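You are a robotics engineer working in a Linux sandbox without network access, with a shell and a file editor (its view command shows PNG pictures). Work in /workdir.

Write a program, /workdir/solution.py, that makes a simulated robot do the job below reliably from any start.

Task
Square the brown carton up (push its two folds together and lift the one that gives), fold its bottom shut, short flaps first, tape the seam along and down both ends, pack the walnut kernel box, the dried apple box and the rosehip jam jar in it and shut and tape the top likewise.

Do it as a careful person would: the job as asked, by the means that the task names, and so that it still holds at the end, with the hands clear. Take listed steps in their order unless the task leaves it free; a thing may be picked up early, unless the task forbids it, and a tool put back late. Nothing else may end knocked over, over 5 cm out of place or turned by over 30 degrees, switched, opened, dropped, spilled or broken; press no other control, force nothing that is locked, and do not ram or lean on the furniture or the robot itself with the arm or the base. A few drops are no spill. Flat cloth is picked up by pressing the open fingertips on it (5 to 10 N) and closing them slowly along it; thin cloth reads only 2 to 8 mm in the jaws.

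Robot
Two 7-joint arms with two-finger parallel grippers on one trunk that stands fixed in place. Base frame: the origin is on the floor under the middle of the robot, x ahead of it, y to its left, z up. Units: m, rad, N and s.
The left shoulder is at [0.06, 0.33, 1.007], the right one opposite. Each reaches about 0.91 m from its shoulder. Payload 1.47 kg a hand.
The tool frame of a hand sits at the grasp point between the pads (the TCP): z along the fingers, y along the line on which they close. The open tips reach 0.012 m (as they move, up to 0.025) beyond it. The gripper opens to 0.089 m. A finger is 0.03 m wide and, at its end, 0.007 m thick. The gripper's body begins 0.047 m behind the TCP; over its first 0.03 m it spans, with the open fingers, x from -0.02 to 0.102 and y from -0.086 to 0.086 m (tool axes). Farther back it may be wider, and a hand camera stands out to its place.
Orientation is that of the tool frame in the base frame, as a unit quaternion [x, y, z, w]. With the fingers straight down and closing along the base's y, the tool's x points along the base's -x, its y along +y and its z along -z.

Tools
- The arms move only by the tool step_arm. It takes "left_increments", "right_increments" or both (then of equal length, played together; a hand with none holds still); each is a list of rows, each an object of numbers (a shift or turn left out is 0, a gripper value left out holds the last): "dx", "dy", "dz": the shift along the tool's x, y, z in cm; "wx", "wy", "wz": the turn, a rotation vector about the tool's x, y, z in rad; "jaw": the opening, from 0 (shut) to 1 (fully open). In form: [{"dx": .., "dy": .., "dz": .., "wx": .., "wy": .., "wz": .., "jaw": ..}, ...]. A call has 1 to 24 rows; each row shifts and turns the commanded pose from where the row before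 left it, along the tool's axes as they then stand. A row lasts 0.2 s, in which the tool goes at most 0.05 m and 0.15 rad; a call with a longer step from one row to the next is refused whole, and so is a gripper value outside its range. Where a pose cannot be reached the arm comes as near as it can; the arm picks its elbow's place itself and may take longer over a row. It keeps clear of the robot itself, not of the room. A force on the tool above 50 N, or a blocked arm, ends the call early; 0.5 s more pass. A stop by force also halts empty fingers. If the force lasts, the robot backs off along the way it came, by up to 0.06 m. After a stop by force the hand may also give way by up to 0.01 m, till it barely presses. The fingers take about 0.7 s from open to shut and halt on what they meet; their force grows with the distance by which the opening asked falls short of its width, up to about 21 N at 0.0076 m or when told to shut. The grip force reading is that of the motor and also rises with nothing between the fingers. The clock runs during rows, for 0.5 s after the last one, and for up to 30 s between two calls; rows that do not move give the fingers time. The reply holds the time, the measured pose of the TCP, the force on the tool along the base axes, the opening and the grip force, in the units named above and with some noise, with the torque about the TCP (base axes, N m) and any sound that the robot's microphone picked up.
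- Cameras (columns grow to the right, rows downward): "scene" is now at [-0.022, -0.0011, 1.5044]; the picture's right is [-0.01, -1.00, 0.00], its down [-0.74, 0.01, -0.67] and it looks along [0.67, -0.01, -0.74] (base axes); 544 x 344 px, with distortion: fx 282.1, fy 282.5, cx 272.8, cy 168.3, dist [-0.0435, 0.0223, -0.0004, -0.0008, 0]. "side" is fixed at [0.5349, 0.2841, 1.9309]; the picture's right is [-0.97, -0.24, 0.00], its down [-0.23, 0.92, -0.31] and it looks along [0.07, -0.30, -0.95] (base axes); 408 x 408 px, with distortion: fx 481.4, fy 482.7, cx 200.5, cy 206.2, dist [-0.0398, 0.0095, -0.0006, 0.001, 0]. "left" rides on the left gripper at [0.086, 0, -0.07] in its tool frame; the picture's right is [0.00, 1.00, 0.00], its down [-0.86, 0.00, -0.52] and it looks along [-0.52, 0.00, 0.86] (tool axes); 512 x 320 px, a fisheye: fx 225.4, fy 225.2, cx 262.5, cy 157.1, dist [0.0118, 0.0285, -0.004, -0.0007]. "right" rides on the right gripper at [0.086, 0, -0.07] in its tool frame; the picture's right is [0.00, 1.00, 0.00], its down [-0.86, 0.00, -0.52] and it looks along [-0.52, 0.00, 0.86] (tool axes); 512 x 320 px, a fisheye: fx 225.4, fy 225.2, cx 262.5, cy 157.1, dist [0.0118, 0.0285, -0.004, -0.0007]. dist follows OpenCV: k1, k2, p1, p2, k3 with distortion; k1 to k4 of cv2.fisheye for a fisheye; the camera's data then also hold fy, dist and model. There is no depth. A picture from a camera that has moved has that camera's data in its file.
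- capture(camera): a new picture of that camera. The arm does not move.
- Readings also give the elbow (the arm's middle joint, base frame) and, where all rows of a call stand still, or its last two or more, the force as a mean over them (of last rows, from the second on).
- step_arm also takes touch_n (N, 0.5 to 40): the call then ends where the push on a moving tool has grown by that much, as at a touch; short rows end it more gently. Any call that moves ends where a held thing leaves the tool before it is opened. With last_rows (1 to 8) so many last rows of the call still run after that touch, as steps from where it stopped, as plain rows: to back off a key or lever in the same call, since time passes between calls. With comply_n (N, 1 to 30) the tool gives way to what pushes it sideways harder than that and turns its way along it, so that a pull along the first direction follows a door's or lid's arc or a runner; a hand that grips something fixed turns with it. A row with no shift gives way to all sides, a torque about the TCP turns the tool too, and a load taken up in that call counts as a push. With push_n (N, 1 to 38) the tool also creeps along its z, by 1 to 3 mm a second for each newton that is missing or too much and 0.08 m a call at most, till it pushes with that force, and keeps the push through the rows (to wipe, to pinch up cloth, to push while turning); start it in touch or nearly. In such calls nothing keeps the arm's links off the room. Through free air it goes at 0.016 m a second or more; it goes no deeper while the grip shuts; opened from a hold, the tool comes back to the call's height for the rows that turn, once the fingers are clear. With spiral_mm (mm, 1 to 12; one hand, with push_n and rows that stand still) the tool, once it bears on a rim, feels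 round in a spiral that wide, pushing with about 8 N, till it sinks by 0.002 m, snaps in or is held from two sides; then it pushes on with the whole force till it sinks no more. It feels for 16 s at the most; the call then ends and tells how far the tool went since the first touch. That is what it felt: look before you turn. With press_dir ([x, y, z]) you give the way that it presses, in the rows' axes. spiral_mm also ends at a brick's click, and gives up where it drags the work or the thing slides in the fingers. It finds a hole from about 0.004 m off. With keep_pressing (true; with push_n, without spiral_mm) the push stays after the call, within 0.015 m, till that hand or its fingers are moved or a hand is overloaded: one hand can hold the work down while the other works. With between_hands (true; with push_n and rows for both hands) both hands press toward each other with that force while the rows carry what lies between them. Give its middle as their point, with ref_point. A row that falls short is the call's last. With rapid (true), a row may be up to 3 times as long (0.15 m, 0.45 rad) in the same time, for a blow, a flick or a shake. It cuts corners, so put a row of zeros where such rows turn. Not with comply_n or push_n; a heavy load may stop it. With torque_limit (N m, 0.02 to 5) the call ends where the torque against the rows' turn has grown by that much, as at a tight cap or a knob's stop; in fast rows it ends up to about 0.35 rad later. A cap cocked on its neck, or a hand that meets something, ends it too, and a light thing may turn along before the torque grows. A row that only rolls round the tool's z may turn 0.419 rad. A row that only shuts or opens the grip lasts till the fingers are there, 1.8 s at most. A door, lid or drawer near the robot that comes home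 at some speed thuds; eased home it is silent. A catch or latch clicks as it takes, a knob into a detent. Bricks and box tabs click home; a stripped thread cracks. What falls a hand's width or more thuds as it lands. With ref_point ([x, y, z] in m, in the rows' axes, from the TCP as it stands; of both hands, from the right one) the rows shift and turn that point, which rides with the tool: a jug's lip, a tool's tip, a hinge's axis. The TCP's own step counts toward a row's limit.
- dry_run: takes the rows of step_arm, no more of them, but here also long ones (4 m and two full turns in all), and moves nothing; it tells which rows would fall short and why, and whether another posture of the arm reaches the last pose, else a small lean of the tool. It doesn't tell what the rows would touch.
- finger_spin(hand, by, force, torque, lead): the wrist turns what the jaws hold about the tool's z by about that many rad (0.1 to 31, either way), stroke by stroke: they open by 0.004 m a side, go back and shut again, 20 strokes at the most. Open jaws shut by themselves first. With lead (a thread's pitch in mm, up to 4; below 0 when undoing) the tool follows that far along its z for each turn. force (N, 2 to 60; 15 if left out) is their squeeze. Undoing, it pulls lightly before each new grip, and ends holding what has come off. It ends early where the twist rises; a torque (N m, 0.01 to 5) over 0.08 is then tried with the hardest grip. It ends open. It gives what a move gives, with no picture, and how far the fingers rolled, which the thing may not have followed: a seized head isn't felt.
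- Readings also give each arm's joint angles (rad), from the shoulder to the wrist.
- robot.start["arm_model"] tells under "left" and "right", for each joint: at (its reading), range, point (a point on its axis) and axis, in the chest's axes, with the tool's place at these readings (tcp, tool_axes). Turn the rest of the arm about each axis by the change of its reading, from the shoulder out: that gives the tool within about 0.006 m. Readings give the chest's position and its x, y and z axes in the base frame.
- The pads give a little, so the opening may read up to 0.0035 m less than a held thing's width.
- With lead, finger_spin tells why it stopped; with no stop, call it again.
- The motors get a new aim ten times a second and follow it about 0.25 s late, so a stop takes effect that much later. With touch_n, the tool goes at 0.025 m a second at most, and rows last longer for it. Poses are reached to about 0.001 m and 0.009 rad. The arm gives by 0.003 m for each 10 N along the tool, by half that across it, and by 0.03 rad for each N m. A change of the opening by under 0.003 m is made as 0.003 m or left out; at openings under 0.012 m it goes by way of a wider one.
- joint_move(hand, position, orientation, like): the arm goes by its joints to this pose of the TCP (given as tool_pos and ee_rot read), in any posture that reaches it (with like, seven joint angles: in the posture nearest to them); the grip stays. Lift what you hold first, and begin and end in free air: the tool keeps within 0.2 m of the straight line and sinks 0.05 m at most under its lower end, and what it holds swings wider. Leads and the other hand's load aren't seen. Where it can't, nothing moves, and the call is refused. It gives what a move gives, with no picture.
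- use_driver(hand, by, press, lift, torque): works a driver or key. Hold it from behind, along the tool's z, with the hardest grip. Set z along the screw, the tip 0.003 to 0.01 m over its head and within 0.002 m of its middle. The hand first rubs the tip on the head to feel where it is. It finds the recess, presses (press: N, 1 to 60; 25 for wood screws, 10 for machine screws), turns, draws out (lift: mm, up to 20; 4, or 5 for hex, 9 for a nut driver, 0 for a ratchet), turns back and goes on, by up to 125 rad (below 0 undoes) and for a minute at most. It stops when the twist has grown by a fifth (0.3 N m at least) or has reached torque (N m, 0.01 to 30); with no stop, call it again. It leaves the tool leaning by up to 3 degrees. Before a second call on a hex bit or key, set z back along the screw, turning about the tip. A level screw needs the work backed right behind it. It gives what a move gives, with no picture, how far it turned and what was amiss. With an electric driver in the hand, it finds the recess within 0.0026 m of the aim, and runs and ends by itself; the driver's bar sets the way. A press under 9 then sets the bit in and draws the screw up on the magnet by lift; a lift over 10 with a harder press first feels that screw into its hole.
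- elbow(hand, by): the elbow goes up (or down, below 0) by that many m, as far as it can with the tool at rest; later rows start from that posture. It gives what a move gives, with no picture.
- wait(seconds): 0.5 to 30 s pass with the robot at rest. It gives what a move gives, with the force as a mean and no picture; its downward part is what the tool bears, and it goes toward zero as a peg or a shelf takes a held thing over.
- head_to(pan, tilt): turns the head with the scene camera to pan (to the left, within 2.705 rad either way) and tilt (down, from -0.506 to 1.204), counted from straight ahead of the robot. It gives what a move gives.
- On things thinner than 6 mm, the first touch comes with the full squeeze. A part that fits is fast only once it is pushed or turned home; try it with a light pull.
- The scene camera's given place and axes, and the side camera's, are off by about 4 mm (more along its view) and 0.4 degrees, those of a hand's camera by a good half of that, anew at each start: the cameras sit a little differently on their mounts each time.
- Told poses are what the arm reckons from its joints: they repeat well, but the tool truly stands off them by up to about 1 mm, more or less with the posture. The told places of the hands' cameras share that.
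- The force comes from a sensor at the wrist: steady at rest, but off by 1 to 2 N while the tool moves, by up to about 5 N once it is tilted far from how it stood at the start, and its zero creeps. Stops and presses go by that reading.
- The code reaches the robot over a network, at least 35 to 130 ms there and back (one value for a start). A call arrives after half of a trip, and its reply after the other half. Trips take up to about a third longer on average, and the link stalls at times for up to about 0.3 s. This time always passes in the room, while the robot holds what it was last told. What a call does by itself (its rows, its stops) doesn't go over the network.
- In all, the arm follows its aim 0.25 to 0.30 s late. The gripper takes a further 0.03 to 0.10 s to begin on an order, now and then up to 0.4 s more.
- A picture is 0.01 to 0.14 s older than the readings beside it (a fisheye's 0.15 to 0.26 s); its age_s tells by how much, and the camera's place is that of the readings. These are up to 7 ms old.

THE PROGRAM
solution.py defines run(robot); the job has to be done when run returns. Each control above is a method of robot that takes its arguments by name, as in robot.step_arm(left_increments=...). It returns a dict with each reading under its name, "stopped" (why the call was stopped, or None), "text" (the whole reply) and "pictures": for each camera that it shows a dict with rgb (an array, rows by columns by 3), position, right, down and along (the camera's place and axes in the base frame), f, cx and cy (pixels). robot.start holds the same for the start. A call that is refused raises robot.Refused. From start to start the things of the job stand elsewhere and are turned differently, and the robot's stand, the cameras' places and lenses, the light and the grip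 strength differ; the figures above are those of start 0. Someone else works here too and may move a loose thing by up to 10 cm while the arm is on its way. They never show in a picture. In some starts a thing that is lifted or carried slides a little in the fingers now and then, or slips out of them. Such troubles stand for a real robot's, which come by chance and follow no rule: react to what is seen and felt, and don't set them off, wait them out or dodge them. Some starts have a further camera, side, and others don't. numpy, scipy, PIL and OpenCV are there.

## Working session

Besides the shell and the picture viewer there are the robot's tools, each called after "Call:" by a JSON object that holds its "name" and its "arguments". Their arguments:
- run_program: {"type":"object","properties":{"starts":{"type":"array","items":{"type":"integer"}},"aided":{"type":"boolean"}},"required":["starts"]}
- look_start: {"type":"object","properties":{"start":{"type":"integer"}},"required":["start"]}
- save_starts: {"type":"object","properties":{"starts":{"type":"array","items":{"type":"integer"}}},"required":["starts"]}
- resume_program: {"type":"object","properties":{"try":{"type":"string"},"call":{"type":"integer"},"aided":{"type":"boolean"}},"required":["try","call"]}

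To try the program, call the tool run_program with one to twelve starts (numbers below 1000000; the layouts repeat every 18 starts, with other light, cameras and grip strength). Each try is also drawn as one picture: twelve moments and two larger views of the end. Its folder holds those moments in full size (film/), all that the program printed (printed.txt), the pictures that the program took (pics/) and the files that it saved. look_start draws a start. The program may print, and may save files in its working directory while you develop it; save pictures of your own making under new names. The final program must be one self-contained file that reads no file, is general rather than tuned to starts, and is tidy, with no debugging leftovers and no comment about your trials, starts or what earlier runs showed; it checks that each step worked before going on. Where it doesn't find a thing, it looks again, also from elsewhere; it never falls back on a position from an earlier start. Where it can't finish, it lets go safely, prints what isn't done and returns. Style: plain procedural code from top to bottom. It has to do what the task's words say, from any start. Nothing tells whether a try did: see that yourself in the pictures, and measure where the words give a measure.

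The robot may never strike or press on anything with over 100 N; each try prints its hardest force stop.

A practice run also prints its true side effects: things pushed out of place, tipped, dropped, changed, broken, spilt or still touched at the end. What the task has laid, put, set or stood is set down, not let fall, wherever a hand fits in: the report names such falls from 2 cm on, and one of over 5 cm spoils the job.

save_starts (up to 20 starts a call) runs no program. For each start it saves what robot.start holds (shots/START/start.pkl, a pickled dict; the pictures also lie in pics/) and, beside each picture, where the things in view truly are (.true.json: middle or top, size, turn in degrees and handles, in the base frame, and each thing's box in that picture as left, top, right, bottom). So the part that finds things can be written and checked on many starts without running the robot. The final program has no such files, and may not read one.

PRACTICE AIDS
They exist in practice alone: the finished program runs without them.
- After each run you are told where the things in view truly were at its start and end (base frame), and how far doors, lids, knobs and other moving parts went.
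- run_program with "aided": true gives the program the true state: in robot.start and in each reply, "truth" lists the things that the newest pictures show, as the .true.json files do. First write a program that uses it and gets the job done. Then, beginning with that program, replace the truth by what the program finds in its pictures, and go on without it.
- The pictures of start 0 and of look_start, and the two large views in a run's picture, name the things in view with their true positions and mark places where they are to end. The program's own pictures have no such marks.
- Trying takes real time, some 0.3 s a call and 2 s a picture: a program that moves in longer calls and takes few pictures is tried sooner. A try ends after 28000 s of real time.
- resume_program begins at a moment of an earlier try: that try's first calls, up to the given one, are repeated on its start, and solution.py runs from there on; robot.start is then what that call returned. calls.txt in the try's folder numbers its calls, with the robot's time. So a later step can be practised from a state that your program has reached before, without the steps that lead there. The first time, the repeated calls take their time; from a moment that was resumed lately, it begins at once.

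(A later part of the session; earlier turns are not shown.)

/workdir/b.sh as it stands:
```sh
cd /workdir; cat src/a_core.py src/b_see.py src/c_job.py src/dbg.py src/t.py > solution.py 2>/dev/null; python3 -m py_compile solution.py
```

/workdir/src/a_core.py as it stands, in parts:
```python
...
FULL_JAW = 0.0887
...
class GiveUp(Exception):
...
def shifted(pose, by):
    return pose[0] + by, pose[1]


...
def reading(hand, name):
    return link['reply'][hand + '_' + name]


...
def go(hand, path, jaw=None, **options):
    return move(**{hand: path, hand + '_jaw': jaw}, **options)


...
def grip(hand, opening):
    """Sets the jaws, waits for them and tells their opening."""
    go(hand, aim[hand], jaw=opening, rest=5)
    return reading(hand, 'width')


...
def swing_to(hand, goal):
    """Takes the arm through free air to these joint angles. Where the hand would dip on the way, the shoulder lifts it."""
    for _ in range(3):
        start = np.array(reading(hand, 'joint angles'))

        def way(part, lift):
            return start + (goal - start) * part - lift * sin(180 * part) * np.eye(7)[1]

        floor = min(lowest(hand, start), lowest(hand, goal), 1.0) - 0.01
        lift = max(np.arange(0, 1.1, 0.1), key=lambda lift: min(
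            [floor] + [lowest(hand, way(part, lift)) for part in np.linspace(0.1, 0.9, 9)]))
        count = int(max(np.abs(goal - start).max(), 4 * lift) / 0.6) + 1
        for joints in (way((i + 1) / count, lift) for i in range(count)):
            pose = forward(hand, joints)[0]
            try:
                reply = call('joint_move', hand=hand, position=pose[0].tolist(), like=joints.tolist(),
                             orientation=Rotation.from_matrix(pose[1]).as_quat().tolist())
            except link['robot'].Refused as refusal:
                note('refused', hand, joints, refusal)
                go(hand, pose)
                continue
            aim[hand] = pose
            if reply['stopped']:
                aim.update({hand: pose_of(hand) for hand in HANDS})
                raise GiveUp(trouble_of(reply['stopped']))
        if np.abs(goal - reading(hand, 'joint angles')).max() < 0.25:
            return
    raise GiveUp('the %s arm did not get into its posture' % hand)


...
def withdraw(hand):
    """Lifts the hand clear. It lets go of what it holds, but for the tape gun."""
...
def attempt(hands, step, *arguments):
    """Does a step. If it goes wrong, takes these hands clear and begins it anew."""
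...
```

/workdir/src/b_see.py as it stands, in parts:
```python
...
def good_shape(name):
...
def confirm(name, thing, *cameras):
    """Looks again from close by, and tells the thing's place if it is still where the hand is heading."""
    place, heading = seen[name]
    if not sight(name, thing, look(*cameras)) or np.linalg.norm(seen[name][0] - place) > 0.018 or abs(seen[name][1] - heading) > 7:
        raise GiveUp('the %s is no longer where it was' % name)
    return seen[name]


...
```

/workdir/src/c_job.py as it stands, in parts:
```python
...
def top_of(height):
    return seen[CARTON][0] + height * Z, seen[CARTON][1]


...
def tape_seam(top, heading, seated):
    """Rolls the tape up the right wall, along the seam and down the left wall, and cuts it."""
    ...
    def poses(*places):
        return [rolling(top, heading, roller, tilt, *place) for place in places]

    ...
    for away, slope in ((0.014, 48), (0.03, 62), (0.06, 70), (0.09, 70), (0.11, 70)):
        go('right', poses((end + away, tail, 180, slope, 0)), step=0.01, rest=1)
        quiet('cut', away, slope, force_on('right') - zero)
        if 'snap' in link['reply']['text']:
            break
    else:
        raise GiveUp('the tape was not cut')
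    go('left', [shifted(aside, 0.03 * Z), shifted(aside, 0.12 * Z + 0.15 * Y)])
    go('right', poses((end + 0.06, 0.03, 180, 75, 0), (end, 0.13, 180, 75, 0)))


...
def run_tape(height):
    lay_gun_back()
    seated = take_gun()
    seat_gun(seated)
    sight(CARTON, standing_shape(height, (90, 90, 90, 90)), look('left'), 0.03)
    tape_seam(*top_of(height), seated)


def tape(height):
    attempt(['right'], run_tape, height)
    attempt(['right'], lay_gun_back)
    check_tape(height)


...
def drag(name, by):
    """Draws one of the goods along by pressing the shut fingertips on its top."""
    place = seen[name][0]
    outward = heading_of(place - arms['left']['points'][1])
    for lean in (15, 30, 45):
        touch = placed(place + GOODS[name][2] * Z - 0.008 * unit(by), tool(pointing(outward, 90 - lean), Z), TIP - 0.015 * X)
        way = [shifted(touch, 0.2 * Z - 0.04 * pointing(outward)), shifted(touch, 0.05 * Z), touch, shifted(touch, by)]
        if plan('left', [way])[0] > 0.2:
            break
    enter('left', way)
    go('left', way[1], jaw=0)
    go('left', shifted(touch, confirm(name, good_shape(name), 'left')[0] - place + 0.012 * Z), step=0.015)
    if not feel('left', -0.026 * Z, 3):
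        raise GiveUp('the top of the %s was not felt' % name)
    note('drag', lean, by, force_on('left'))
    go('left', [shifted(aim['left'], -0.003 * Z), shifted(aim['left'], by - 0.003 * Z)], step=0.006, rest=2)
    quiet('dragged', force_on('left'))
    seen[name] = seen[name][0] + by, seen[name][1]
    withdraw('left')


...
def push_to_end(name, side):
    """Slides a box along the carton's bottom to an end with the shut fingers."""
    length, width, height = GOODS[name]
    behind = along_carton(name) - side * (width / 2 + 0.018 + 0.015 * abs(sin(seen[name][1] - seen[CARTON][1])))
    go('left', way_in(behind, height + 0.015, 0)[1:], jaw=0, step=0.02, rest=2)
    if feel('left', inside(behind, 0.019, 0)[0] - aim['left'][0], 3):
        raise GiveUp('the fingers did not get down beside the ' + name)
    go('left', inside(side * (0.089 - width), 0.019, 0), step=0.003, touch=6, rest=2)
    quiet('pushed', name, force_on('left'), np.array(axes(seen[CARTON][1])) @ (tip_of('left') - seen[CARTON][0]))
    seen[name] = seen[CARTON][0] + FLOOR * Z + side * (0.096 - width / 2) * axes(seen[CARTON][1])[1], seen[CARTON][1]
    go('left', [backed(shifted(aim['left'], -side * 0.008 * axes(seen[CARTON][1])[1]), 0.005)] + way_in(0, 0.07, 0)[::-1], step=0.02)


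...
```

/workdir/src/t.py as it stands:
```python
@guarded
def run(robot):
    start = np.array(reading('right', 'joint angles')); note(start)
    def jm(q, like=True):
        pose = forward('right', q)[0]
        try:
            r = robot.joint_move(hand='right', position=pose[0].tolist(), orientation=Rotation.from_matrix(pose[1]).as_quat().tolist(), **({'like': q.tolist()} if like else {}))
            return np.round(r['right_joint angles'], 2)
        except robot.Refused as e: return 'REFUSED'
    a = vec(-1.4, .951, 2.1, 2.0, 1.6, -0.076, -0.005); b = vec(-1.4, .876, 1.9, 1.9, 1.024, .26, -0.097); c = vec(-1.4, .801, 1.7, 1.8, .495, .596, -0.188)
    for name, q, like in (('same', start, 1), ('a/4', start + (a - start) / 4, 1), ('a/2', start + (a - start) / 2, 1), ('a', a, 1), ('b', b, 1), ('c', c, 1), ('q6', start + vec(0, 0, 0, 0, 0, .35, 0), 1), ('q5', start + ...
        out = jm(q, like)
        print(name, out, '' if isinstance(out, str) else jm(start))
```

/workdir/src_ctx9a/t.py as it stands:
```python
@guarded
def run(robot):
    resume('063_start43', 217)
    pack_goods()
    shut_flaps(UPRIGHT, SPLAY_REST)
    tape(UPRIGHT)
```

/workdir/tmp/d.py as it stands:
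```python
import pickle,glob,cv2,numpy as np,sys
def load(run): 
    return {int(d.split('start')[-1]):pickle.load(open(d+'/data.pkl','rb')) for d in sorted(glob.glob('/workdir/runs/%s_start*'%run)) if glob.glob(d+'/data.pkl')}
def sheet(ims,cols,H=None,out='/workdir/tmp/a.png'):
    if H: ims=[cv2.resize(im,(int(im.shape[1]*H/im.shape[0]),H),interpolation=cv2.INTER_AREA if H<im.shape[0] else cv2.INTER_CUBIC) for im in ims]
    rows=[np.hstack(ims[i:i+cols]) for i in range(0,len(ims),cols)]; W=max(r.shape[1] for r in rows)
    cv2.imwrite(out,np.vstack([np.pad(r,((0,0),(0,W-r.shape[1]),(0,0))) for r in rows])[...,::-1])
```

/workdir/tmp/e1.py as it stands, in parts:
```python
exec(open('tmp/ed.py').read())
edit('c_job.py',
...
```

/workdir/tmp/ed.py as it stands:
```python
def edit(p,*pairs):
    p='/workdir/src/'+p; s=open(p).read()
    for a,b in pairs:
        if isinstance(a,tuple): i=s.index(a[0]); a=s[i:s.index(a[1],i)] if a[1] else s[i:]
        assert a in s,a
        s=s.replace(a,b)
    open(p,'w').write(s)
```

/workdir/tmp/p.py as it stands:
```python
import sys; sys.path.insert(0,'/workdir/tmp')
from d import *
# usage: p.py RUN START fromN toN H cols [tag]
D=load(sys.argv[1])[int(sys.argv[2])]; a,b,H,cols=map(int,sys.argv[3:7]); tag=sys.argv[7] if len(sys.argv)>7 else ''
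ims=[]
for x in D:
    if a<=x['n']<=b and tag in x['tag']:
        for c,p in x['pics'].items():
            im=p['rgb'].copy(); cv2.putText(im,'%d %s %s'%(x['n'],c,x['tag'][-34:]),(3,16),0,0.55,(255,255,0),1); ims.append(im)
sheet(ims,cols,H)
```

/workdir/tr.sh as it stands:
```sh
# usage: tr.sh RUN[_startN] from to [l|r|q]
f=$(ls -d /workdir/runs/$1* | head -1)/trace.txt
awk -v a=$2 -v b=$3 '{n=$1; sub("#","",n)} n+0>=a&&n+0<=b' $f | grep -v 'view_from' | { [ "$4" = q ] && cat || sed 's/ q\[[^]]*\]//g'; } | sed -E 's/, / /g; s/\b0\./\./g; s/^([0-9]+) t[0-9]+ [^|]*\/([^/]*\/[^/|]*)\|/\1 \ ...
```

```bash
cd /workdir && sh tr.sh 072_start52 264 290 l | cut -c1-150; sh tr.sh 072_start52 300 326 l | cut -c1-150; python3 tmp/p.py 072 52 269 326 240 4
```

```text
264 pack:1524/set_down:1476 | [.584 -.178 .802] F[.4 .7 .7] w0.0511 
#264 rest walnut kernel box .0081 [.400 .700 .700]
265 pack:1524/set_down:1479 | [.584 -.178 .802] F[.6 .2 .2] w0.0612 
266 pack:1524/set_down:1482 | [.552 -.153 .999] F[.6 .0 -.1] w0.0612 
267 pack:1526/look_inside:1496 | [.534 -.139 1.004] F[.3 .1 .6] w0.0704 
268 look:1593/look:528 | [.534 -.139 1.003] F[.3 .1 .5] w0.0704 
#269 see pack_goods/pack/look_inside carton (.566 -.166 52) q0.32 moved 6 err -1 -9 .4 bb=90 bt=-82 fb=90 lb=90 lw=88 rb=90
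#269 see pack_goods/pack/look_inside walnut kernel box (.596 -.182 53) q1.28 moved 8 err -2 -5 .2 
270 pack:1530/push_to_end:1508 | [.554 -.161 .828] F[.7 .1 .5] w0.0000 
271 pack:1530/push_to_end:1509 | [.554 -.162 .803] F[.4 .0 .6] w0.0000 
272 pack:1530/push_to_end:1509 | [.554 -.162 .803] F[.5 .1 .4] w0.0000 
273 attempt:449/withdraw:435 | [.552 -.16 .853] F[.5 .3 .0] w0.0000 
274 attempt:449/withdraw:436 | [.527 -.137 1.04] F[.8 .0 .2] w0.0000 
275 pack:1526/look_inside:1496 | [.53 -.144 1.003] F[.6 -.1 .1] w0.0700 
276 look:1593/look:528 | [.53 -.145 1.003] F[.6 -.1 .3] w0.0700 
#277 see pack_goods/pack/look_inside walnut kernel box (.596 -.181 53) q1.30 moved 1 err -1 -5 -.5 
278 pack:1530/push_to_end:1508 | [.556 -.162 .828] F[.7 -.1 .1] w0.0000 
279 pack:1530/push_to_end:1509 | [.556 -.162 .803] F[.9 .2 .3] w0.0000 
280 pack:1530/push_to_end:1509 | [.555 -.162 .803] F[.7 .1 .3] w0.0000 
281 attempt:449/withdraw:435 | [.554 -.16 .853] F[.6 .2 .1] w0.0000 
282 attempt:449/withdraw:436 | [.526 -.136 1.039] F[.5 .0 .1] w0.0000 
283 pack:1526/look_inside:1496 | [.53 -.142 1.002] F[.7 .1 .3] w0.0704 
284 look:1593/look:528 | [.531 -.142 1.003] F[.5 -.1 .4] w0.0704 
#285 see pack_goods/pack/look_inside carton (.567 -.166 52) q0.33 moved 0 err -1 -9 .1 bb=89 bt=-82 fb=90 lb=90 lw=88 rb=90
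#285 see pack_goods/pack/look_inside walnut kernel box (.595 -.181 53) q1.28 moved 1 err -2 -5 .2 
286 pack:1530/push_to_end:1508 | [.553 -.16 .828] F[.5 .4 .1] w0.0000 
287 pack:1530/push_to_end:1509 | [.554 -.161 .792] F[.7 .2 .2] w0.0000 
288 pack:1530/push_to_end:1511 | [.586 -.186 .791] F[.8 .0 .3] w0.0000 
#288 pushed walnut kernel box [.800 .0000 .300] [-.0040 -.0325]
289 pack:1530/push_to_end:1514 | [.531 -.144 1.003] F[.2 .2 .6] w0.0000 
290 pack:1526/look_inside:1496 | [.53 -.144 1.003] F[.5 -.1 .3] w0.0704 
300 pick_up:1447/drag:1427 | [.768 .006 1.014] F[.5 -.7 .4] w0.0704 
301 pick_up:1447/drag:1428 | [.805 -.011 .867] F[.6 -.6 .7] w0.0000 
302 look:1593/look:528 | [.804 -.011 .864] F[.5 -.5 -.1] w0.0000 
#303 see pack_goods/pack/pick_up/drag/confirm dried apple box (.799 -.003 19) q1.38 moved 1 err 4 2 -.2 
304 pick_up:1447/drag:1429 | [.803 -.011 .826] F[.9 -.1 .1] w0.0000 
305 pick_up:1447/drag:1430 | [.803 -.011 .814] F[.6 .0 1.1] w0.0000 
306 pick_up:1447/drag:1433 | [.771 .081 .813] F[.0 -.6 4.6] w0.0000 
#306 dragged [.0000 -.600 4.6]
307 drag:1436/withdraw:435 | [.748 .092 .854] F[.5 -.9 .2] w0.0000 
308 drag:1436/withdraw:436 | [.748 .091 1.04] F[1.0 -.2 .1] w0.0000 
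310 look:1593/look:528 | [.706 .11 .995] F[.6 -.2 .1] w0.0000 
#311 see pack_goods/pack/pick_up/find dried apple box (.768 .085 23) q1.61 moved 5 err 4 0 .2 
#311 pinch dried apple box 14 0 0
312 look:1593/look:528 | [.706 .11 .995] F[.7 -.3 .2] w0.0000 
#313 see pack_goods/pack/pick_up/room_wanted rosehip jam jar (.756 .177 0) q0.71 moved 1 err 4 1 -.0 
#313 gap rosehip jam jar .0370
314 pack:1522/pick_up:1450 | [.731 .112 .991] F[.9 -.2 .2] w0.0000 
315 pack:1522/pick_up:1450 | [.737 .092 .999] F[.7 .1 .1] w0.0000 
316 pack:1522/pick_up:1451 | [.763 .083 .85] F[.6 -.2 -.1] w0.0752 
317 look:1593/look:528 | [.764 .083 .85] F[.7 -.1 .3] w0.0752 
#318 see pack_goods/pack/pick_up/confirm dried apple box (.764 .086 23) q1.49 moved 4 err 2 3 -.4 
319 pack:1522/pick_up:1455 | [.759 .084 .85] F[.6 -.1 .1] w0.0752 
320 pick_up:1456/pinch:1463 | [.76 .084 .805] F[.2 .3 1.0] w0.0752 
321 attempt:449/withdraw:435 | [.749 .079 .854] F[.1 -.1 .4] w0.0752 
322 attempt:449/withdraw:436 | [.714 .093 1.04] F[.6 -.2 .3] w0.0752 
325 look:1593/look:528 | [.703 .108 .995] F[.5 -.2 .5] w0.0752 
#326 pinch dried apple box 14 12 12
```

View /workdir/tmp/a.png

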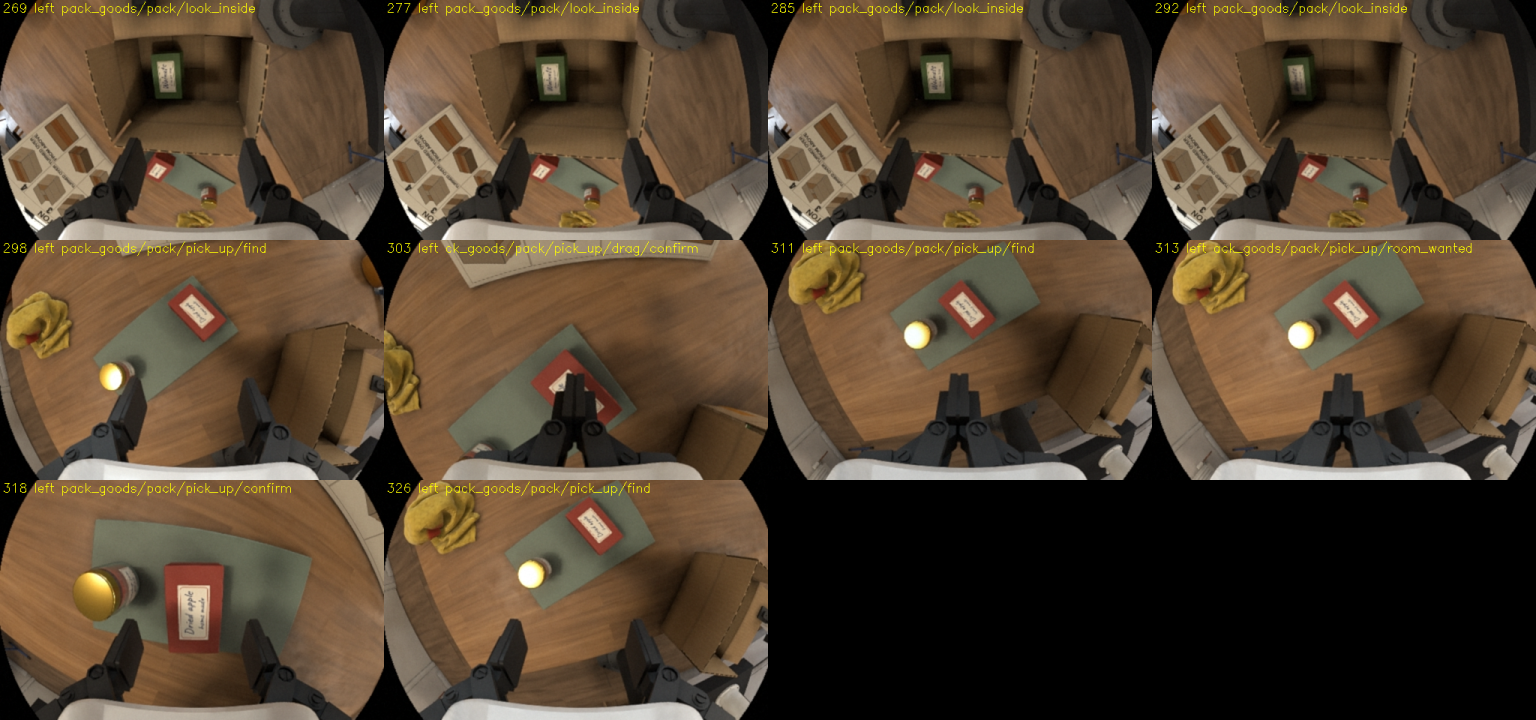

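```bash
cd /workdir && cp -r src src_ctx10a && cat > tmp/e.py <<'EOF'
exec(open('tmp/ed.py').read())
edit('a_core.py',
(("    for _ in range(3):\n        start = np.array(reading(hand, 'joint angles'))", "        def way"),
"""    for step in (0.6, 0.3, 0.15, 0.15):
        start = np.array(reading(hand, 'joint angles'))

"""),
("4 * lift) / 0.6) + 1", "4 * lift) / step) + 1"),
("""                go(hand, pose)
                continue
""", """                if step > 0.15:
                    break
                continue
"""))
edit('c_job.py',
("""    go('left', way[1], jaw=0)
    go('left', shifted(touch, confirm(name, good_shape(name), 'left')[0] - place + 0.012 * Z), step=0.015)
""", """    go('left', way[1], jaw=FULL_JAW)
    correction = confirm(name, good_shape(name), 'left')[0] - place
    grip('left', 0)
    go('left', shifted(touch, correction + 0.012 * Z), step=0.015)
"""),
("""    go('right', poses((end + 0.06, 0.03, 180, 75, 0), (end, 0.13, 180, 75, 0)))
""", """    return poses((end + 0.06, 0.03, 180, 85, 0), (end - 0.02, 0.12, 180, 85, 0))
"""),
("    tape_seam(*top_of(height), seated)\n", "    return tape_seam(*top_of(height), seated)\n"),
("""    attempt(['right'], run_tape, height)
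""", """    way_out = attempt(['right'], run_tape, height)
    try:
        go('right', way_out)
    except GiveUp as trouble:
        print('Lifting the hand straight up, because %s.' % trouble)
        withdraw('right')
"""),
("side * (width / 2 + 0.018 + 0.015", "side * (width / 2 + 0.022 - 0.004 * side + 0.015"),
)
EOF
python3 tmp/e.py && printf '@guarded\ndef run(robot):\n    whole_job()\n' > src/t.py && sh b.sh
```

```text
(no output)
```

Call:
{"name": "run_program", "arguments": {"starts": [48,51,54,55,56,57], "aided": true}}

```text
start 48: the program ran to its end; ended at 932 s after 488 calls; force stops 0; side effects: parcel back top is still touched; picture: runs/075_start48/film.png
truly, at the start (base frame, m): walnut kernel box middle [0.711, 0.032, 0.769], turned -99.0 degrees; brown carton inside top [0.612, -0.195, 0.813], turned -94.0 degrees; dried apple box middle [0.617, 0.048, 0.767], turned -94.0 degrees; rosehip jam jar middle [0.802, 0.018, 0.781], turned -89.0 degrees; brown carton back bottom flap middle [0.562, -0.333, 0.751], turned to 0.0 degrees (shut 90.0, open 0.0); brown carton front bottom flap middle [0.57, -0.193, 0.742], turned to 0.0 degrees (shut 90.0, open 0.0); brown carton left bottom flap middle [0.576, -0.163, 0.748], turned to 0.0 degrees (shut 90.0, open 0.0); brown carton back wall middle [0.645, -0.338, 0.751], turned to 178.0 degrees (shut 90.0, open 0.0); produce board middle [0.708, 0.033, 0.744], turned -99.0 degrees; brown carton left wall middle [0.656, -0.168, 0.748], turned to 2.0 degrees (shut 90.0, open 0.0); brown carton back top flap middle [0.729, -0.343, 0.751], turned to 0.0 degrees (shut 90.0, open 0.0)
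truly, at the end (base frame, m): brown carton middle [0.602, -0.108, 0.796], turned -38.0 degrees; walnut kernel box middle [0.616, -0.215, 0.77], turned -125.0 degrees; brown carton inside top [0.56, -0.163, 0.751], turned -38.0 degrees; dried apple box middle [0.502, -0.127, 0.768], turned -127.0 degrees; rosehip jam jar middle [0.803, 0.016, 0.781], turned -91.0 degrees; brown carton back top flap middle [0.496, -0.254, 0.843], turned to -79.4 degrees (shut 90.0, open 0.0); brown carton back wall middle [0.519, -0.225, 0.79], turned to 92.5 degrees (shut 90.0, open 0.0); brown carton right top flap middle [0.639, -0.231, 0.873], turned to 0.6 degrees (shut 90.0, open 0.0); brown carton back bottom flap middle [0.542, -0.195, 0.742], turned to 87.4 degrees (shut 90.0, open 0.0); brown carton right wall middle [0.641, -0.229, 0.793], turned to 87.5 degrees (shut 90.0, open 0.0); brown carton right bottom flap middle [0.613, -0.206, 0.749], turned to 89.6 degrees (shut 90.0, open 0.0); brown carton left top flap middle [0.477, -0.106, 0.873], turned to -0.9 degrees (shut 90.0, open 0.0); brown carton left bottom flap middle [0.51, -0.123, 0.749], turned to 89.6 degrees (shut 90.0, open 0.0); brown carton left wall middle [0.48, -0.104, 0.793], turned to 87.5 degrees (shut 90.0, open 0.0); brown carton front bottom flap middle [0.582, -0.134, 0.746], turned to 88.6 degrees (shut 90.0, open 0.0); brown carton front top flap middle [0.6, -0.111, 0.88], turned to 0.1 degrees (shut 90.0, open 0.0)
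truly, parts that move: brown carton back bottom flap turns from 90 (shut) to 0 (open) degrees: 0 at the start, -1.6 to 90.4 on the way, 87.4 at the end; brown carton front bottom flap turns from 90 (shut) to 0 (open) degrees: 0 at the start, -1.4 to 90.3 on the way, 88.6 at the end; brown carton left bottom flap turns from 90 (shut) to 0 (open) degrees: 0 at the start, 0 to 119.9 on the way, 89.6 at the end; brown carton back wall turns from 90 (shut) to 0 (open) degrees: 178 at the start, 45 to 178 on the way, 92.5 at the end; brown carton left wall turns from 90 (shut) to 0 (open) degrees: 2 at the start, 2 to 135 on the way, 87.5 at the end; brown carton back top flap turns from 90 (shut) to 0 (open) degrees: 0 at the start, -107.8 to 2.9 on the way, -79.4 at the end; brown carton front top flap turns from 90 (shut) to 0 (open) degrees: 0 at the start, -0.9 to 2.3 on the way, 0.1 at the end; brown carton left top flap turns from 90 (shut) to 0 (open) degrees: 0 at the start, -1.4 to 0 on the way, -0.9 at the end
#320 drag 30 [-0.0780 0.0165 0.0000] [0.300 0.600 0.600]
#327 see pack_goods/pack/pick_up/find rosehip jam jar (0.803 0.017 0) q1.12 moved 81 err 0 0 0.0 
#335 drag 30 [-0.0800 0.0170 0.0000] [0.700 0.600 0.500]
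#342 see pack_goods/pack/pick_up/find rosehip jam jar (0.806 0.015 0) q1.15 moved 85 err 0 -1 0.0 
#350 drag 30 [-0.0830 0.0185 0.0000] [0.600 0.400 0.500]
Trying again, because the rosehip jam jar cannot be got at.
#357 see pack_goods/pack/pick_up/find rosehip jam jar (0.804 0.016 0) q1.16 moved 83 err -1 -1 0.0 
#365 drag 30 [-0.0815 0.0180 0.0000] [0.600 0.200 0.300]
#372 see pack_goods/pack/pick_up/find rosehip jam jar (0.803 0.017 0) q1.14 moved 81 err -1 -0 0.0 
#380 drag 30 [-0.0800 0.0170 0.0000] [0.400 0.400 0.900]
#387 see pack_goods/pack/pick_up/find rosehip jam jar (0.803 0.017 0) q1.15 moved 81 err -1 -1 0.0 
#395 drag 30 [-0.0805 0.0175 0.0000] [0.400 0.300 0.700]
Trying again, because the rosehip jam jar cannot be got at.
#402 see pack_goods/pack/pick_up/find rosehip jam jar (0.803 0.015 0) q1.15 moved 81 err 0 -1 0.0 
#410 drag 30 [-0.0800 0.0185 0.0000] [0.200 0.500 1.200]
#417 see pack_goods/pack/pick_up/find rosehip jam jar (0.802 0.015 0) q1.17 moved 82 err -1 -1 0.0 
#425 drag 30 [-0.0795 0.0185 0.0000] [0.500 0.500 1.000]
#432 see pack_goods/pack/pick_up/find rosehip jam jar (0.805 0.015 0) q1.15 moved 84 err -2 -0 0.0 
#440 drag 30 [-0.0825 0.0190 0.0000] [0.500 0.400 1.3]
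Trying again, because the rosehip jam jar cannot be got at.
#447 see pack_goods/pack/pick_up/find rosehip jam jar (0.804 0.015 0) q1.14 moved 82 err 0 1 0.0 
#455 drag 30 [-0.0810 0.0185 0.0000] [0.800 -0.100 0.400]
#462 see pack_goods/pack/pick_up/find rosehip jam jar (0.804 0.015 0) q1.16 moved 83 err -1 -0 0.0 
#470 drag 30 [-0.0815 0.0190 0.0000] [0.300 0.400 1.000]
#477 see pack_goods/pack/pick_up/find rosehip jam jar (0.804 0.015 0) q1.16 moved 83 err -1 -0 0.0 
#485 drag 30 [-0.0815 0.0190 0.0000] [0.300 0.600 1.000]
#488 GIVEUP the rosehip jam jar cannot be got at

start 51: the program ran to its end; ended at 845 s after 459 calls; force stops 0; side effects: parcel gun is still touched; picture: runs/075_start51/film.png
truly, at the start (base frame, m): brown carton middle [0.625, -0.196, 0.742], turned -79.0 degrees; walnut kernel box middle [0.769, 0.103, 0.769], turned -26.0 degrees; brown carton inside top [0.584, -0.204, 0.813], turned -79.0 degrees; dried apple box middle [0.728, 0.017, 0.767], turned -20.0 degrees; rosehip jam jar middle [0.808, 0.186, 0.781], turned -15.0 degrees; brown carton back bottom flap middle [0.57, -0.35, 0.751], turned to 0.0 degrees (shut 90.0, open 0.0); brown carton front bottom flap middle [0.543, -0.212, 0.742], turned to 0.0 degrees (shut 90.0, open 0.0); brown carton back wall middle [0.652, -0.334, 0.751], turned to 178.0 degrees (shut 90.0, open 0.0); brown carton left bottom flap middle [0.541, -0.182, 0.748], turned to 0.0 degrees (shut 90.0, open 0.0); brown carton left wall middle [0.619, -0.167, 0.748], turned to 2.0 degrees (shut 90.0, open 0.0); brown carton back top flap middle [0.734, -0.317, 0.751], turned to 0.0 degrees (shut 90.0, open 0.0); brown carton front top flap middle [0.707, -0.18, 0.742], turned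 to 0.0 degrees (shut 90.0, open 0.0); brown carton left top flap middle [0.698, -0.151, 0.748], turned to 0.0 degrees (shut 90.0, open 0.0); blue tape gun middle [0.696, -0.521, 0.769], turned 20.0 degrees
truly, at the end (base frame, m): brown carton middle [0.648, -0.142, 0.79], turned -38.0 degrees; walnut kernel box middle [0.664, -0.246, 0.767], turned -126.0 degrees; brown carton inside top [0.604, -0.199, 0.748], turned -38.0 degrees; dried apple box middle [0.549, -0.161, 0.765], turned -128.0 degrees; rosehip jam jar middle [0.608, -0.216, 0.777], turned 104.0 degrees; blue tape gun middle [0.447, -0.073, 0.925], turned -44.0 degrees; brown carton left top flap middle [0.555, -0.159, 0.834], turned to 90.0 degrees (shut 90.0, open 0.0); brown carton left wall middle [0.526, -0.138, 0.79], turned to 87.7 degrees (shut 90.0, open 0.0); brown carton front top flap middle [0.626, -0.17, 0.838], turned to 90.3 degrees (shut 90.0, open 0.0); brown carton back top flap middle [0.586, -0.231, 0.838], turned to 90.1 degrees (shut 90.0, open 0.0); brown carton left bottom flap middle [0.555, -0.159, 0.745], turned to 89.7 degrees (shut 90.0, open 0.0); produce board middle [0.767, 0.1, 0.744], turned -25.0 degrees; brown carton back wall middle [0.564, -0.259, 0.79], turned to 92.3 degrees (shut 90.0, open 0.0); brown carton right top flap middle [0.658, -0.242, 0.834], turned to 90.0 degrees (shut 90.0, open 0.0); brown carton front bottom flap middle [0.626, -0.17, 0.742], turned to 90.0 degrees (shut 90.0, open 0.0); brown carton back bottom flap middle [0.586, -0.231, 0.742], turned to 90.0 degrees (shut 90.0, open 0.0)
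truly, parts that move: brown carton back bottom flap turns from 90 (shut) to 0 (open) degrees: 0 at the start, -1.6 to 90.4 on the way, 90 at the end; brown carton front bottom flap turns from 90 (shut) to 0 (open) degrees: 0 at the start, -1.4 to 90.3 on the way, 90 at the end; brown carton back wall turns from 90 (shut) to 0 (open) degrees: 178 at the start, 45 to 178 on the way, 92.3 at the end; brown carton left bottom flap turns from 90 (shut) to 0 (open) degrees: 0 at the start, -0.6 to 119.6 on the way, 89.7 at the end; brown carton left wall turns from 90 (shut) to 0 (open) degrees: 2 at the start, 2 to 135 on the way, 87.7 at the end; brown carton back top flap turns from 90 (shut) to 0 (open) degrees: 0 at the start, -107.8 to 90.3 on the way, 90.1 at the end; brown carton front top flap turns from 90 (shut) to 0 (open) degrees: 0 at the start, -0.8 to 90.4 on the way, 90.3 at the end; brown carton left top flap turns from 90 (shut) to 0 (open) degrees: 0 at the start, -1.3 to 118.4 on the way, 90 at the end
#162 !! _job:1561/tape:1264/attempt:444/run_tape:1260/tape_seam:1212 step_arm stopped in row 4 (left hand): the held thing left the tool; the commanded pose is now the measured one F [-0.0000 -0.0000 -0.0000] [0.0000 -0.0000 -3.0]
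#458 !! whole_job:1565/tape:1266 step_arm right hand out of reach, approached as far as the arm can: row 1 (row 1: the arm would meet the robot's body; short by 0.029 m and 0.07 rad) F [-1.000 -0.0000 1.000] [0.0000 -0.0000 -4.0]
Lifting the hand straight up, because the right hand cannot reach its place.
#459 !! whole_job:1565/tape:1269/withdraw:432 step_arm right hand out of reach, approached as far as the arm can: row 1 (row 1: the arm would meet the robot's body; short by 0.04 m and 0.0 rad) F [-1.000 -0.0000 1.000] [-0.0000 -0.0000 -4.0]
#459 GIVEUP the right hand cannot reach its place

start 54: the program ran to its end; ended at 865 s after 462 calls; force stops 0; side effects: none; picture: runs/075_start54/film.png
truly, at the start (base frame, m): brown carton middle [0.674, -0.18, 0.742], turned -90.0 degrees; walnut kernel box middle [0.626, 0.177, 0.769], turned -15.0 degrees; brown carton inside top [0.632, -0.18, 0.813], turned -90.0 degrees; dried apple box middle [0.601, 0.085, 0.767], turned -10.0 degrees; rosehip jam jar middle [0.65, 0.266, 0.781], turned -5.0 degrees; brown carton left bottom flap middle [0.595, -0.15, 0.748], turned to 0.0 degrees (shut 90.0, open 0.0); brown carton front bottom flap middle [0.591, -0.18, 0.742], turned to 0.0 degrees (shut 90.0, open 0.0); brown carton back bottom flap middle [0.591, -0.32, 0.751], turned to 0.0 degrees (shut 90.0, open 0.0); brown carton left wall middle [0.674, -0.15, 0.748], turned to 2.0 degrees (shut 90.0, open 0.0); brown carton back wall middle [0.674, -0.32, 0.751], turned to 178.0 degrees (shut 90.0, open 0.0); brown carton left top flap middle [0.754, -0.15, 0.748], turned to 0.0 degrees (shut 90.0, open 0.0); brown carton front top flap middle [0.758, -0.18, 0.742], turned to 0.0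 degrees (shut 90.0, open 0.0); brown carton back top flap middle [0.758, -0.32, 0.751], turned to 0.0 degrees (shut 90.0, open 0.0)
truly, at the end (base frame, m): brown carton middle [0.646, -0.138, 0.79], turned -37.0 degrees; walnut kernel box middle [0.664, -0.24, 0.767], turned -125.0 degrees; brown carton inside top [0.602, -0.195, 0.748], turned -37.0 degrees; dried apple box middle [0.552, -0.161, 0.765], turned -128.0 degrees; rosehip jam jar middle [0.612, -0.205, 0.777], turned -172.0 degrees; brown carton right top flap middle [0.656, -0.238, 0.834], turned to 90.0 degrees (shut 90.0, open 0.0); brown carton right wall middle [0.685, -0.258, 0.79], turned to 87.7 degrees (shut 90.0, open 0.0); brown carton back top flap middle [0.585, -0.227, 0.838], turned to 90.1 degrees (shut 90.0, open 0.0); brown carton front top flap middle [0.624, -0.166, 0.838], turned to 90.3 degrees (shut 90.0, open 0.0); brown carton left wall middle [0.524, -0.135, 0.79], turned to 87.7 degrees (shut 90.0, open 0.0); brown carton left top flap middle [0.553, -0.155, 0.834], turned to 90.0 degrees (shut 90.0, open 0.0); brown carton back wall middle [0.563, -0.255, 0.79], turned to 92.3 degrees (shut 90.0, open 0.0); brown carton left bottom flap middle [0.553, -0.155, 0.745], turned to 89.7 degrees (shut 90.0, open 0.0); brown carton back bottom flap middle [0.585, -0.227, 0.742], turned to 90.0 degrees (shut 90.0, open 0.0); brown carton front bottom flap middle [0.624, -0.166, 0.742], turned to 90.0 degrees (shut 90.0, open 0.0); blue tape gun middle [0.721, -0.514, 0.769], turned -1.0 degrees
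truly, parts that move: brown carton left bottom flap turns from 90 (shut) to 0 (open) degrees: 0 at the start, 0 to 119.7 on the way, 89.7 at the end; brown carton front bottom flap turns from 90 (shut) to 0 (open) degrees: 0 at the start, -1.4 to 90.3 on the way, 90 at the end; brown carton back bottom flap turns from 90 (shut) to 0 (open) degrees: 0 at the start, -1.6 to 90.3 on the way, 90 at the end; brown carton left wall turns from 90 (shut) to 0 (open) degrees: 2 at the start, 2 to 135 on the way, 87.7 at the end; brown carton back wall turns from 90 (shut) to 0 (open) degrees: 178 at the start, 45 to 178 on the way, 92.3 at the end; brown carton left top flap turns from 90 (shut) to 0 (open) degrees: 0 at the start, 0 to 118.6 on the way, 90 at the end; brown carton front top flap turns from 90 (shut) to 0 (open) degrees: 0 at the start, -0.5 to 90.3 on the way, 90.3 at the end; brown carton back top flap turns from 90 (shut) to 0 (open) degrees: 0 at the start, -107.9 to 90.3 on the way, 90.1 at the end
#223 see pack_goods/hold_open/confirm carton (0.622 -0.204 51) q0.28 moved 5 err 2 -10 -0.5 bb=90 fb=90 lb=90 lw=88 rb=90
#264 see pack_goods/pack/look_inside carton (0.576 -0.161 51) q0.34 moved 5 err 1 -11 0.0 bb=90 bt=-82 fb=90 lb=90 lw=88 rb=90
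#271 see pack_goods/pack/look_inside carton (0.577 -0.162 50) q0.34 moved 2 err 0 -10 0.5 bb=90 bt=-82 fb=90 lb=90 lw=88 rb=90
#301 see pack_goods/pack/look_inside carton (0.578 -0.162 50) q0.35 moved 1 err 0 -11 0.2 bb=89 bt=-82 fb=90 lb=90 lw=88 rb=90
#308 see pack_goods/pack/look_inside carton (0.577 -0.162 50) q0.35 moved 1 err -0 -11 0.5 bb=89 bt=-82 fb=90 lb=90 lw=88 rb=90
#339 see pack_goods/pack/look_inside carton (0.578 -0.162 50) q0.35 moved 1 err -0 -11 0.2 bb=89 bt=-81 fb=90 lb=90 lw=88 rb=90
#462 DONE

start 55: the program ran to its end; ended at 407 s after 235 calls; force stops 0; side effects: parcel back bottom is still touched; picture: runs/075_start55/film.png
truly, at the start (base frame, m): brown carton middle [0.655, -0.252, 0.742], turned -67.0 degrees; walnut kernel box middle [0.689, 0.058, 0.769], turned 137.0 degrees; brown carton inside top [0.616, -0.268, 0.813], turned -67.0 degrees; dried apple box middle [0.754, 0.128, 0.767], turned 142.0 degrees; rosehip jam jar middle [0.626, -0.009, 0.781], turned 147.0 degrees; brown carton front bottom flap middle [0.578, -0.284, 0.742], turned to 0.0 degrees (shut 90.0, open 0.0); brown carton left bottom flap middle [0.569, -0.255, 0.748], turned to 0.0 degrees (shut 90.0, open 0.0); brown carton back bottom flap middle [0.632, -0.413, 0.751], turned to 0.0 degrees (shut 90.0, open 0.0); brown carton left wall middle [0.643, -0.224, 0.748], turned to 2.0 degrees (shut 90.0, open 0.0); produce board middle [0.691, 0.061, 0.744], turned 137.0 degrees; brown carton back wall middle [0.709, -0.381, 0.751], turned to 178.0 degrees (shut 90.0, open 0.0); blue tape gun middle [0.688, -0.581, 0.769], turned 7.0 degrees; brown carton left top flap middle [0.717, -0.193, 0.748], turned to 0.0 degrees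 (shut 90.0, open 0.0); brown carton front top flap middle [0.732, -0.219, 0.742], turned to 0.0 degrees (shut 90.0, open 0.0); brown carton back top flap middle [0.786, -0.348, 0.751], turned to 0.0 degrees (shut 90.0, open 0.0)
truly, at the end (base frame, m): brown carton middle [0.572, -0.264, 0.859], turned -37.0 degrees; walnut kernel box middle [0.689, 0.058, 0.769], turned 137.0 degrees; brown carton inside top [0.616, -0.207, 0.901], turned -37.0 degrees; dried apple box middle [0.754, 0.128, 0.767], turned 142.0 degrees; rosehip jam jar middle [0.626, -0.009, 0.781], turned 147.0 degrees; brown carton back bottom flap middle [0.633, -0.174, 0.907], turned to 90.0 degrees (shut 90.0, open 0.0); brown carton left bottom flap middle [0.562, -0.163, 0.903], turned to 89.7 degrees (shut 90.0, open 0.0); brown carton back wall middle [0.655, -0.146, 0.859], turned to 87.7 degrees (shut 90.0, open 0.0); blue tape gun middle [0.751, -0.419, 0.769], turned -132.0 degrees; brown carton left wall middle [0.533, -0.143, 0.859], turned to 92.3 degrees (shut 90.0, open 0.0); brown carton front bottom flap middle [0.588, -0.243, 0.932], turned to 45.9 degrees (shut 90.0, open 0.0); brown carton right bottom flap middle [0.665, -0.246, 0.903], turned to 89.7 degrees (shut 90.0, open 0.0); brown carton back top flap middle [0.655, -0.147, 0.775], turned to 1.4 degrees (shut 90.0, open 0.0); brown carton right wall middle [0.695, -0.267, 0.859], turned to 92.3 degrees (shut 90.0, open 0.0); brown carton left top flap middle [0.533, -0.143, 0.779], turned to 0.0 degrees (shut 90.0, open 0.0); brown carton front top flap middle [0.573, -0.263, 0.775], turned to 0.9 degrees (shut 90.0, open 0.0)
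truly, parts that move: brown carton front bottom flap turns from 90 (shut) to 0 (open) degrees: 0 at the start, -1.4 to 90.4 on the way, 45.9 at the end; brown carton left bottom flap turns from 90 (shut) to 0 (open) degrees: 0 at the start, 0 to 119.7 on the way, 89.7 at the end; brown carton back bottom flap turns from 90 (shut) to 0 (open) degrees: 0 at the start, -1.7 to 90.3 on the way, 90 at the end; brown carton left wall turns from 90 (shut) to 0 (open) degrees: 2 at the start, 2 to 135 on the way, 92.3 at the end; brown carton back wall turns from 90 (shut) to 0 (open) degrees: 178 at the start, 45 to 178 on the way, 87.7 at the end; brown carton left top flap turns from 90 (shut) to 0 (open) degrees: 0 at the start, 0 to 0 on the way, 0 at the end; brown carton front top flap turns from 90 (shut) to 0 (open) degrees: 0 at the start, -0.5 to 1.6 on the way, 0.9 at the end; brown carton back top flap turns from 90 (shut) to 0 (open) degrees: 0 at the start, 0 to 2.5 on the way, 1.4 at the end
Trying again, because the roller does not bear on the carton.
Trying again, because the tape gun is not in the hand.
#222 see tape/run_tape/take_gun/find tape gun (0.654 -0.487 3) q0.76 moved 122  
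#226 see tape/run_tape/take_gun/confirm tape gun (0.649 -0.473 -7) q0.98 moved 15 err -106 -113 125.5 
Trying again, because the tape gun is no longer where it was.
#235 see tape/run_tape/take_gun/confirm tape gun (0.649 -0.475 -5) q0.97 moved 15 err -108 -113 126.9 
#235 GIVEUP the tape gun is no longer where it was

start 56: the program ran to its end; ended at 889 s after 479 calls; force stops 0; side effects: none; picture: runs/075_start56/film.png
truly, at the start (base frame, m): walnut kernel box middle [0.598, 0.237, 0.769], turned 0.0 degrees; brown carton inside top [0.632, -0.13, 0.813], turned -90.0 degrees; dried apple box middle [0.598, 0.142, 0.767], turned 5.0 degrees; rosehip jam jar middle [0.598, 0.329, 0.781], turned 10.0 degrees; brown carton left bottom flap middle [0.595, -0.1, 0.748], turned to 0.0 degrees (shut 90.0, open 0.0); brown carton front bottom flap middle [0.591, -0.13, 0.742], turned to 0.0 degrees (shut 90.0, open 0.0); brown carton back bottom flap middle [0.591, -0.27, 0.751], turned to 0.0 degrees (shut 90.0, open 0.0); produce board middle [0.598, 0.234, 0.744], turned 0.0 degrees; brown carton left wall middle [0.674, -0.1, 0.748], turned to 2.0 degrees (shut 90.0, open 0.0); brown carton back wall middle [0.674, -0.27, 0.751], turned to 178.0 degrees (shut 90.0, open 0.0); brown carton left top flap middle [0.754, -0.1, 0.748], turned to 0.0 degrees (shut 90.0, open 0.0); brown carton front top flap middle [0.758, -0.13, 0.742], turned to 0.0 degrees (shut 90.0, open 0.0)
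truly, at the end (base frame, m): brown carton middle [0.652, -0.144, 0.79], turned -37.0 degrees; walnut kernel box middle [0.67, -0.248, 0.767], turned -125.0 degrees; dried apple box middle [0.552, -0.162, 0.765], turned -125.0 degrees; rosehip jam jar middle [0.615, -0.204, 0.775], turned -159.0 degrees; brown carton right top flap middle [0.663, -0.244, 0.834], turned to 90.0 degrees (shut 90.0, open 0.0); brown carton right wall middle [0.692, -0.265, 0.79], turned to 87.7 degrees (shut 90.0, open 0.0); brown carton left wall middle [0.53, -0.142, 0.79], turned to 87.7 degrees (shut 90.0, open 0.0); brown carton left top flap middle [0.559, -0.162, 0.834], turned to 90.0 degrees (shut 90.0, open 0.0); brown carton back top flap middle [0.591, -0.233, 0.838], turned to 90.0 degrees (shut 90.0, open 0.0); brown carton front top flap middle [0.631, -0.173, 0.838], turned to 90.3 degrees (shut 90.0, open 0.0); brown carton back wall middle [0.57, -0.262, 0.79], turned to 92.3 degrees (shut 90.0, open 0.0); brown carton left bottom flap middle [0.559, -0.162, 0.745], turned to 89.7 degrees (shut 90.0, open 0.0); brown carton back bottom flap middle [0.591, -0.233, 0.742], turned to 90.0 degrees (shut 90.0, open 0.0); brown carton front bottom flap middle [0.631, -0.173, 0.742], turned to 90.0 degrees (shut 90.0, open 0.0); blue tape gun middle [0.723, -0.46, 0.769], turned -1.0 degrees; carton leaflet middle [1.01, -0.13, 0.873], turned -90.0 degrees
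truly, parts that move: brown carton left bottom flap turns from 90 (shut) to 0 (open) degrees: 0 at the start, 0 to 119.6 on the way, 89.7 at the end; brown carton front bottom flap turns from 90 (shut) to 0 (open) degrees: 0 at the start, -1.4 to 90.3 on the way, 90 at the end; brown carton back bottom flap turns from 90 (shut) to 0 (open) degrees: 0 at the start, -1.7 to 90.4 on the way, 90 at the end; brown carton left wall turns from 90 (shut) to 0 (open) degrees: 2 at the start, 2 to 135 on the way, 87.7 at the end; brown carton back wall turns from 90 (shut) to 0 (open) degrees: 178 at the start, 45 to 178 on the way, 92.3 at the end; brown carton left top flap turns from 90 (shut) to 0 (open) degrees: 0 at the start, -1.5 to 117.3 on the way, 90 at the end; brown carton front top flap turns from 90 (shut) to 0 (open) degrees: 0 at the start, -0.9 to 90.4 on the way, 90.3 at the end; brown carton back top flap turns from 90 (shut) to 0 (open) degrees: 0 at the start, -107.7 to 90.4 on the way, 90 at the end
#419 see tape/run_tape carton (0.619 -0.207 53) q0.42 moved 7 err 2 -11 0.1 bb=90 bt=90 fb=90 ft=90 lb=90 lt=90 lw=88 rt=90
#479 DONE

start 57: the program ran to its end; ended at 880 s after 482 calls; force stops 0; side effects: none; picture: runs/075_start57/film.png
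truly, at the start (base frame, m): brown carton middle [0.642, -0.224, 0.742], turned -78.0 degrees; walnut kernel box middle [0.756, 0.144, 0.769], turned -5.0 degrees; brown carton inside top [0.601, -0.232, 0.813], turned -78.0 degrees; dried apple box middle [0.747, 0.049, 0.767], turned 0.0 degrees; rosehip jam jar middle [0.764, 0.236, 0.781], turned 5.0 degrees; brown carton left bottom flap middle [0.558, -0.21, 0.748], turned to 0.0 degrees (shut 90.0, open 0.0); brown carton front bottom flap middle [0.56, -0.241, 0.742], turned to 0.0 degrees (shut 90.0, open 0.0); brown carton left wall middle [0.636, -0.194, 0.748], turned to 2.0 degrees (shut 90.0, open 0.0); brown carton back bottom flap middle [0.588, -0.378, 0.751], turned to 0.0 degrees (shut 90.0, open 0.0); brown carton back wall middle [0.67, -0.361, 0.751], turned to 178.0 degrees (shut 90.0, open 0.0); brown carton left top flap middle [0.714, -0.178, 0.748], turned to 0.0 degrees (shut 90.0, open 0.0)
truly, at the end (base frame, m): brown carton middle [0.651, -0.145, 0.79], turned -38.0 degrees; walnut kernel box middle [0.664, -0.255, 0.767], turned -125.0 degrees; brown carton inside top [0.608, -0.202, 0.748], turned -38.0 degrees; dried apple box middle [0.552, -0.163, 0.765], turned -127.0 degrees; rosehip jam jar middle [0.614, -0.208, 0.777], turned -159.0 degrees; brown carton right top flap middle [0.662, -0.245, 0.834], turned to 90.0 degrees (shut 90.0, open 0.0); brown carton right wall middle [0.691, -0.266, 0.79], turned to 87.7 degrees (shut 90.0, open 0.0); brown carton left wall middle [0.529, -0.142, 0.79], turned to 87.7 degrees (shut 90.0, open 0.0); brown carton left top flap middle [0.558, -0.162, 0.834], turned to 90.0 degrees (shut 90.0, open 0.0); brown carton back top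 flap middle [0.59, -0.234, 0.838], turned to 90.1 degrees (shut 90.0, open 0.0); brown carton front top flap middle [0.63, -0.173, 0.838], turned to 90.3 degrees (shut 90.0, open 0.0); brown carton back wall middle [0.568, -0.262, 0.79], turned to 92.3 degrees (shut 90.0, open 0.0); brown carton left bottom flap middle [0.558, -0.162, 0.745], turned to 89.7 degrees (shut 90.0, open 0.0); brown carton back bottom flap middle [0.59, -0.234, 0.742], turned to 90.0 degrees (shut 90.0, open 0.0); brown carton front bottom flap middle [0.63, -0.173, 0.742], turned to 90.0 degrees (shut 90.0, open 0.0); blue tape gun middle [0.724, -0.543, 0.769], turned 17.0 degrees
truly, parts that move: brown carton left bottom flap turns from 90 (shut) to 0 (open) degrees: 0 at the start, 0 to 118.5 on the way, 89.7 at the end; brown carton front bottom flap turns from 90 (shut) to 0 (open) degrees: 0 at the start, -1.4 to 90.3 on the way, 90 at the end; brown carton left wall turns from 90 (shut) to 0 (open) degrees: 2 at the start, 2 to 135 on the way, 87.7 at the end; brown carton back bottom flap turns from 90 (shut) to 0 (open) degrees: 0 at the start, -1.8 to 90.4 on the way, 90 at the end; brown carton back wall turns from 90 (shut) to 0 (open) degrees: 178 at the start, 45 to 178 on the way, 92.3 at the end; brown carton left top flap turns from 90 (shut) to 0 (open) degrees: 0 at the start, -2.2 to 117.7 on the way, 90 at the end; brown carton back top flap turns from 90 (shut) to 0 (open) degrees: 0 at the start, -107.8 to 90.3 on the way, 90.1 at the end; brown carton front top flap turns from 90 (shut) to 0 (open) degrees: 0 at the start, -0.7 to 90.3 on the way, 90.3 at the end
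Trying again, because the fingers met something on their way round the dried apple box.
#295 see pack_goods/pack/pick_up/find dried apple box (0.735 0.106 -3) q1.40 moved 58 err -0 -0 -0.1 
#482 DONE
```

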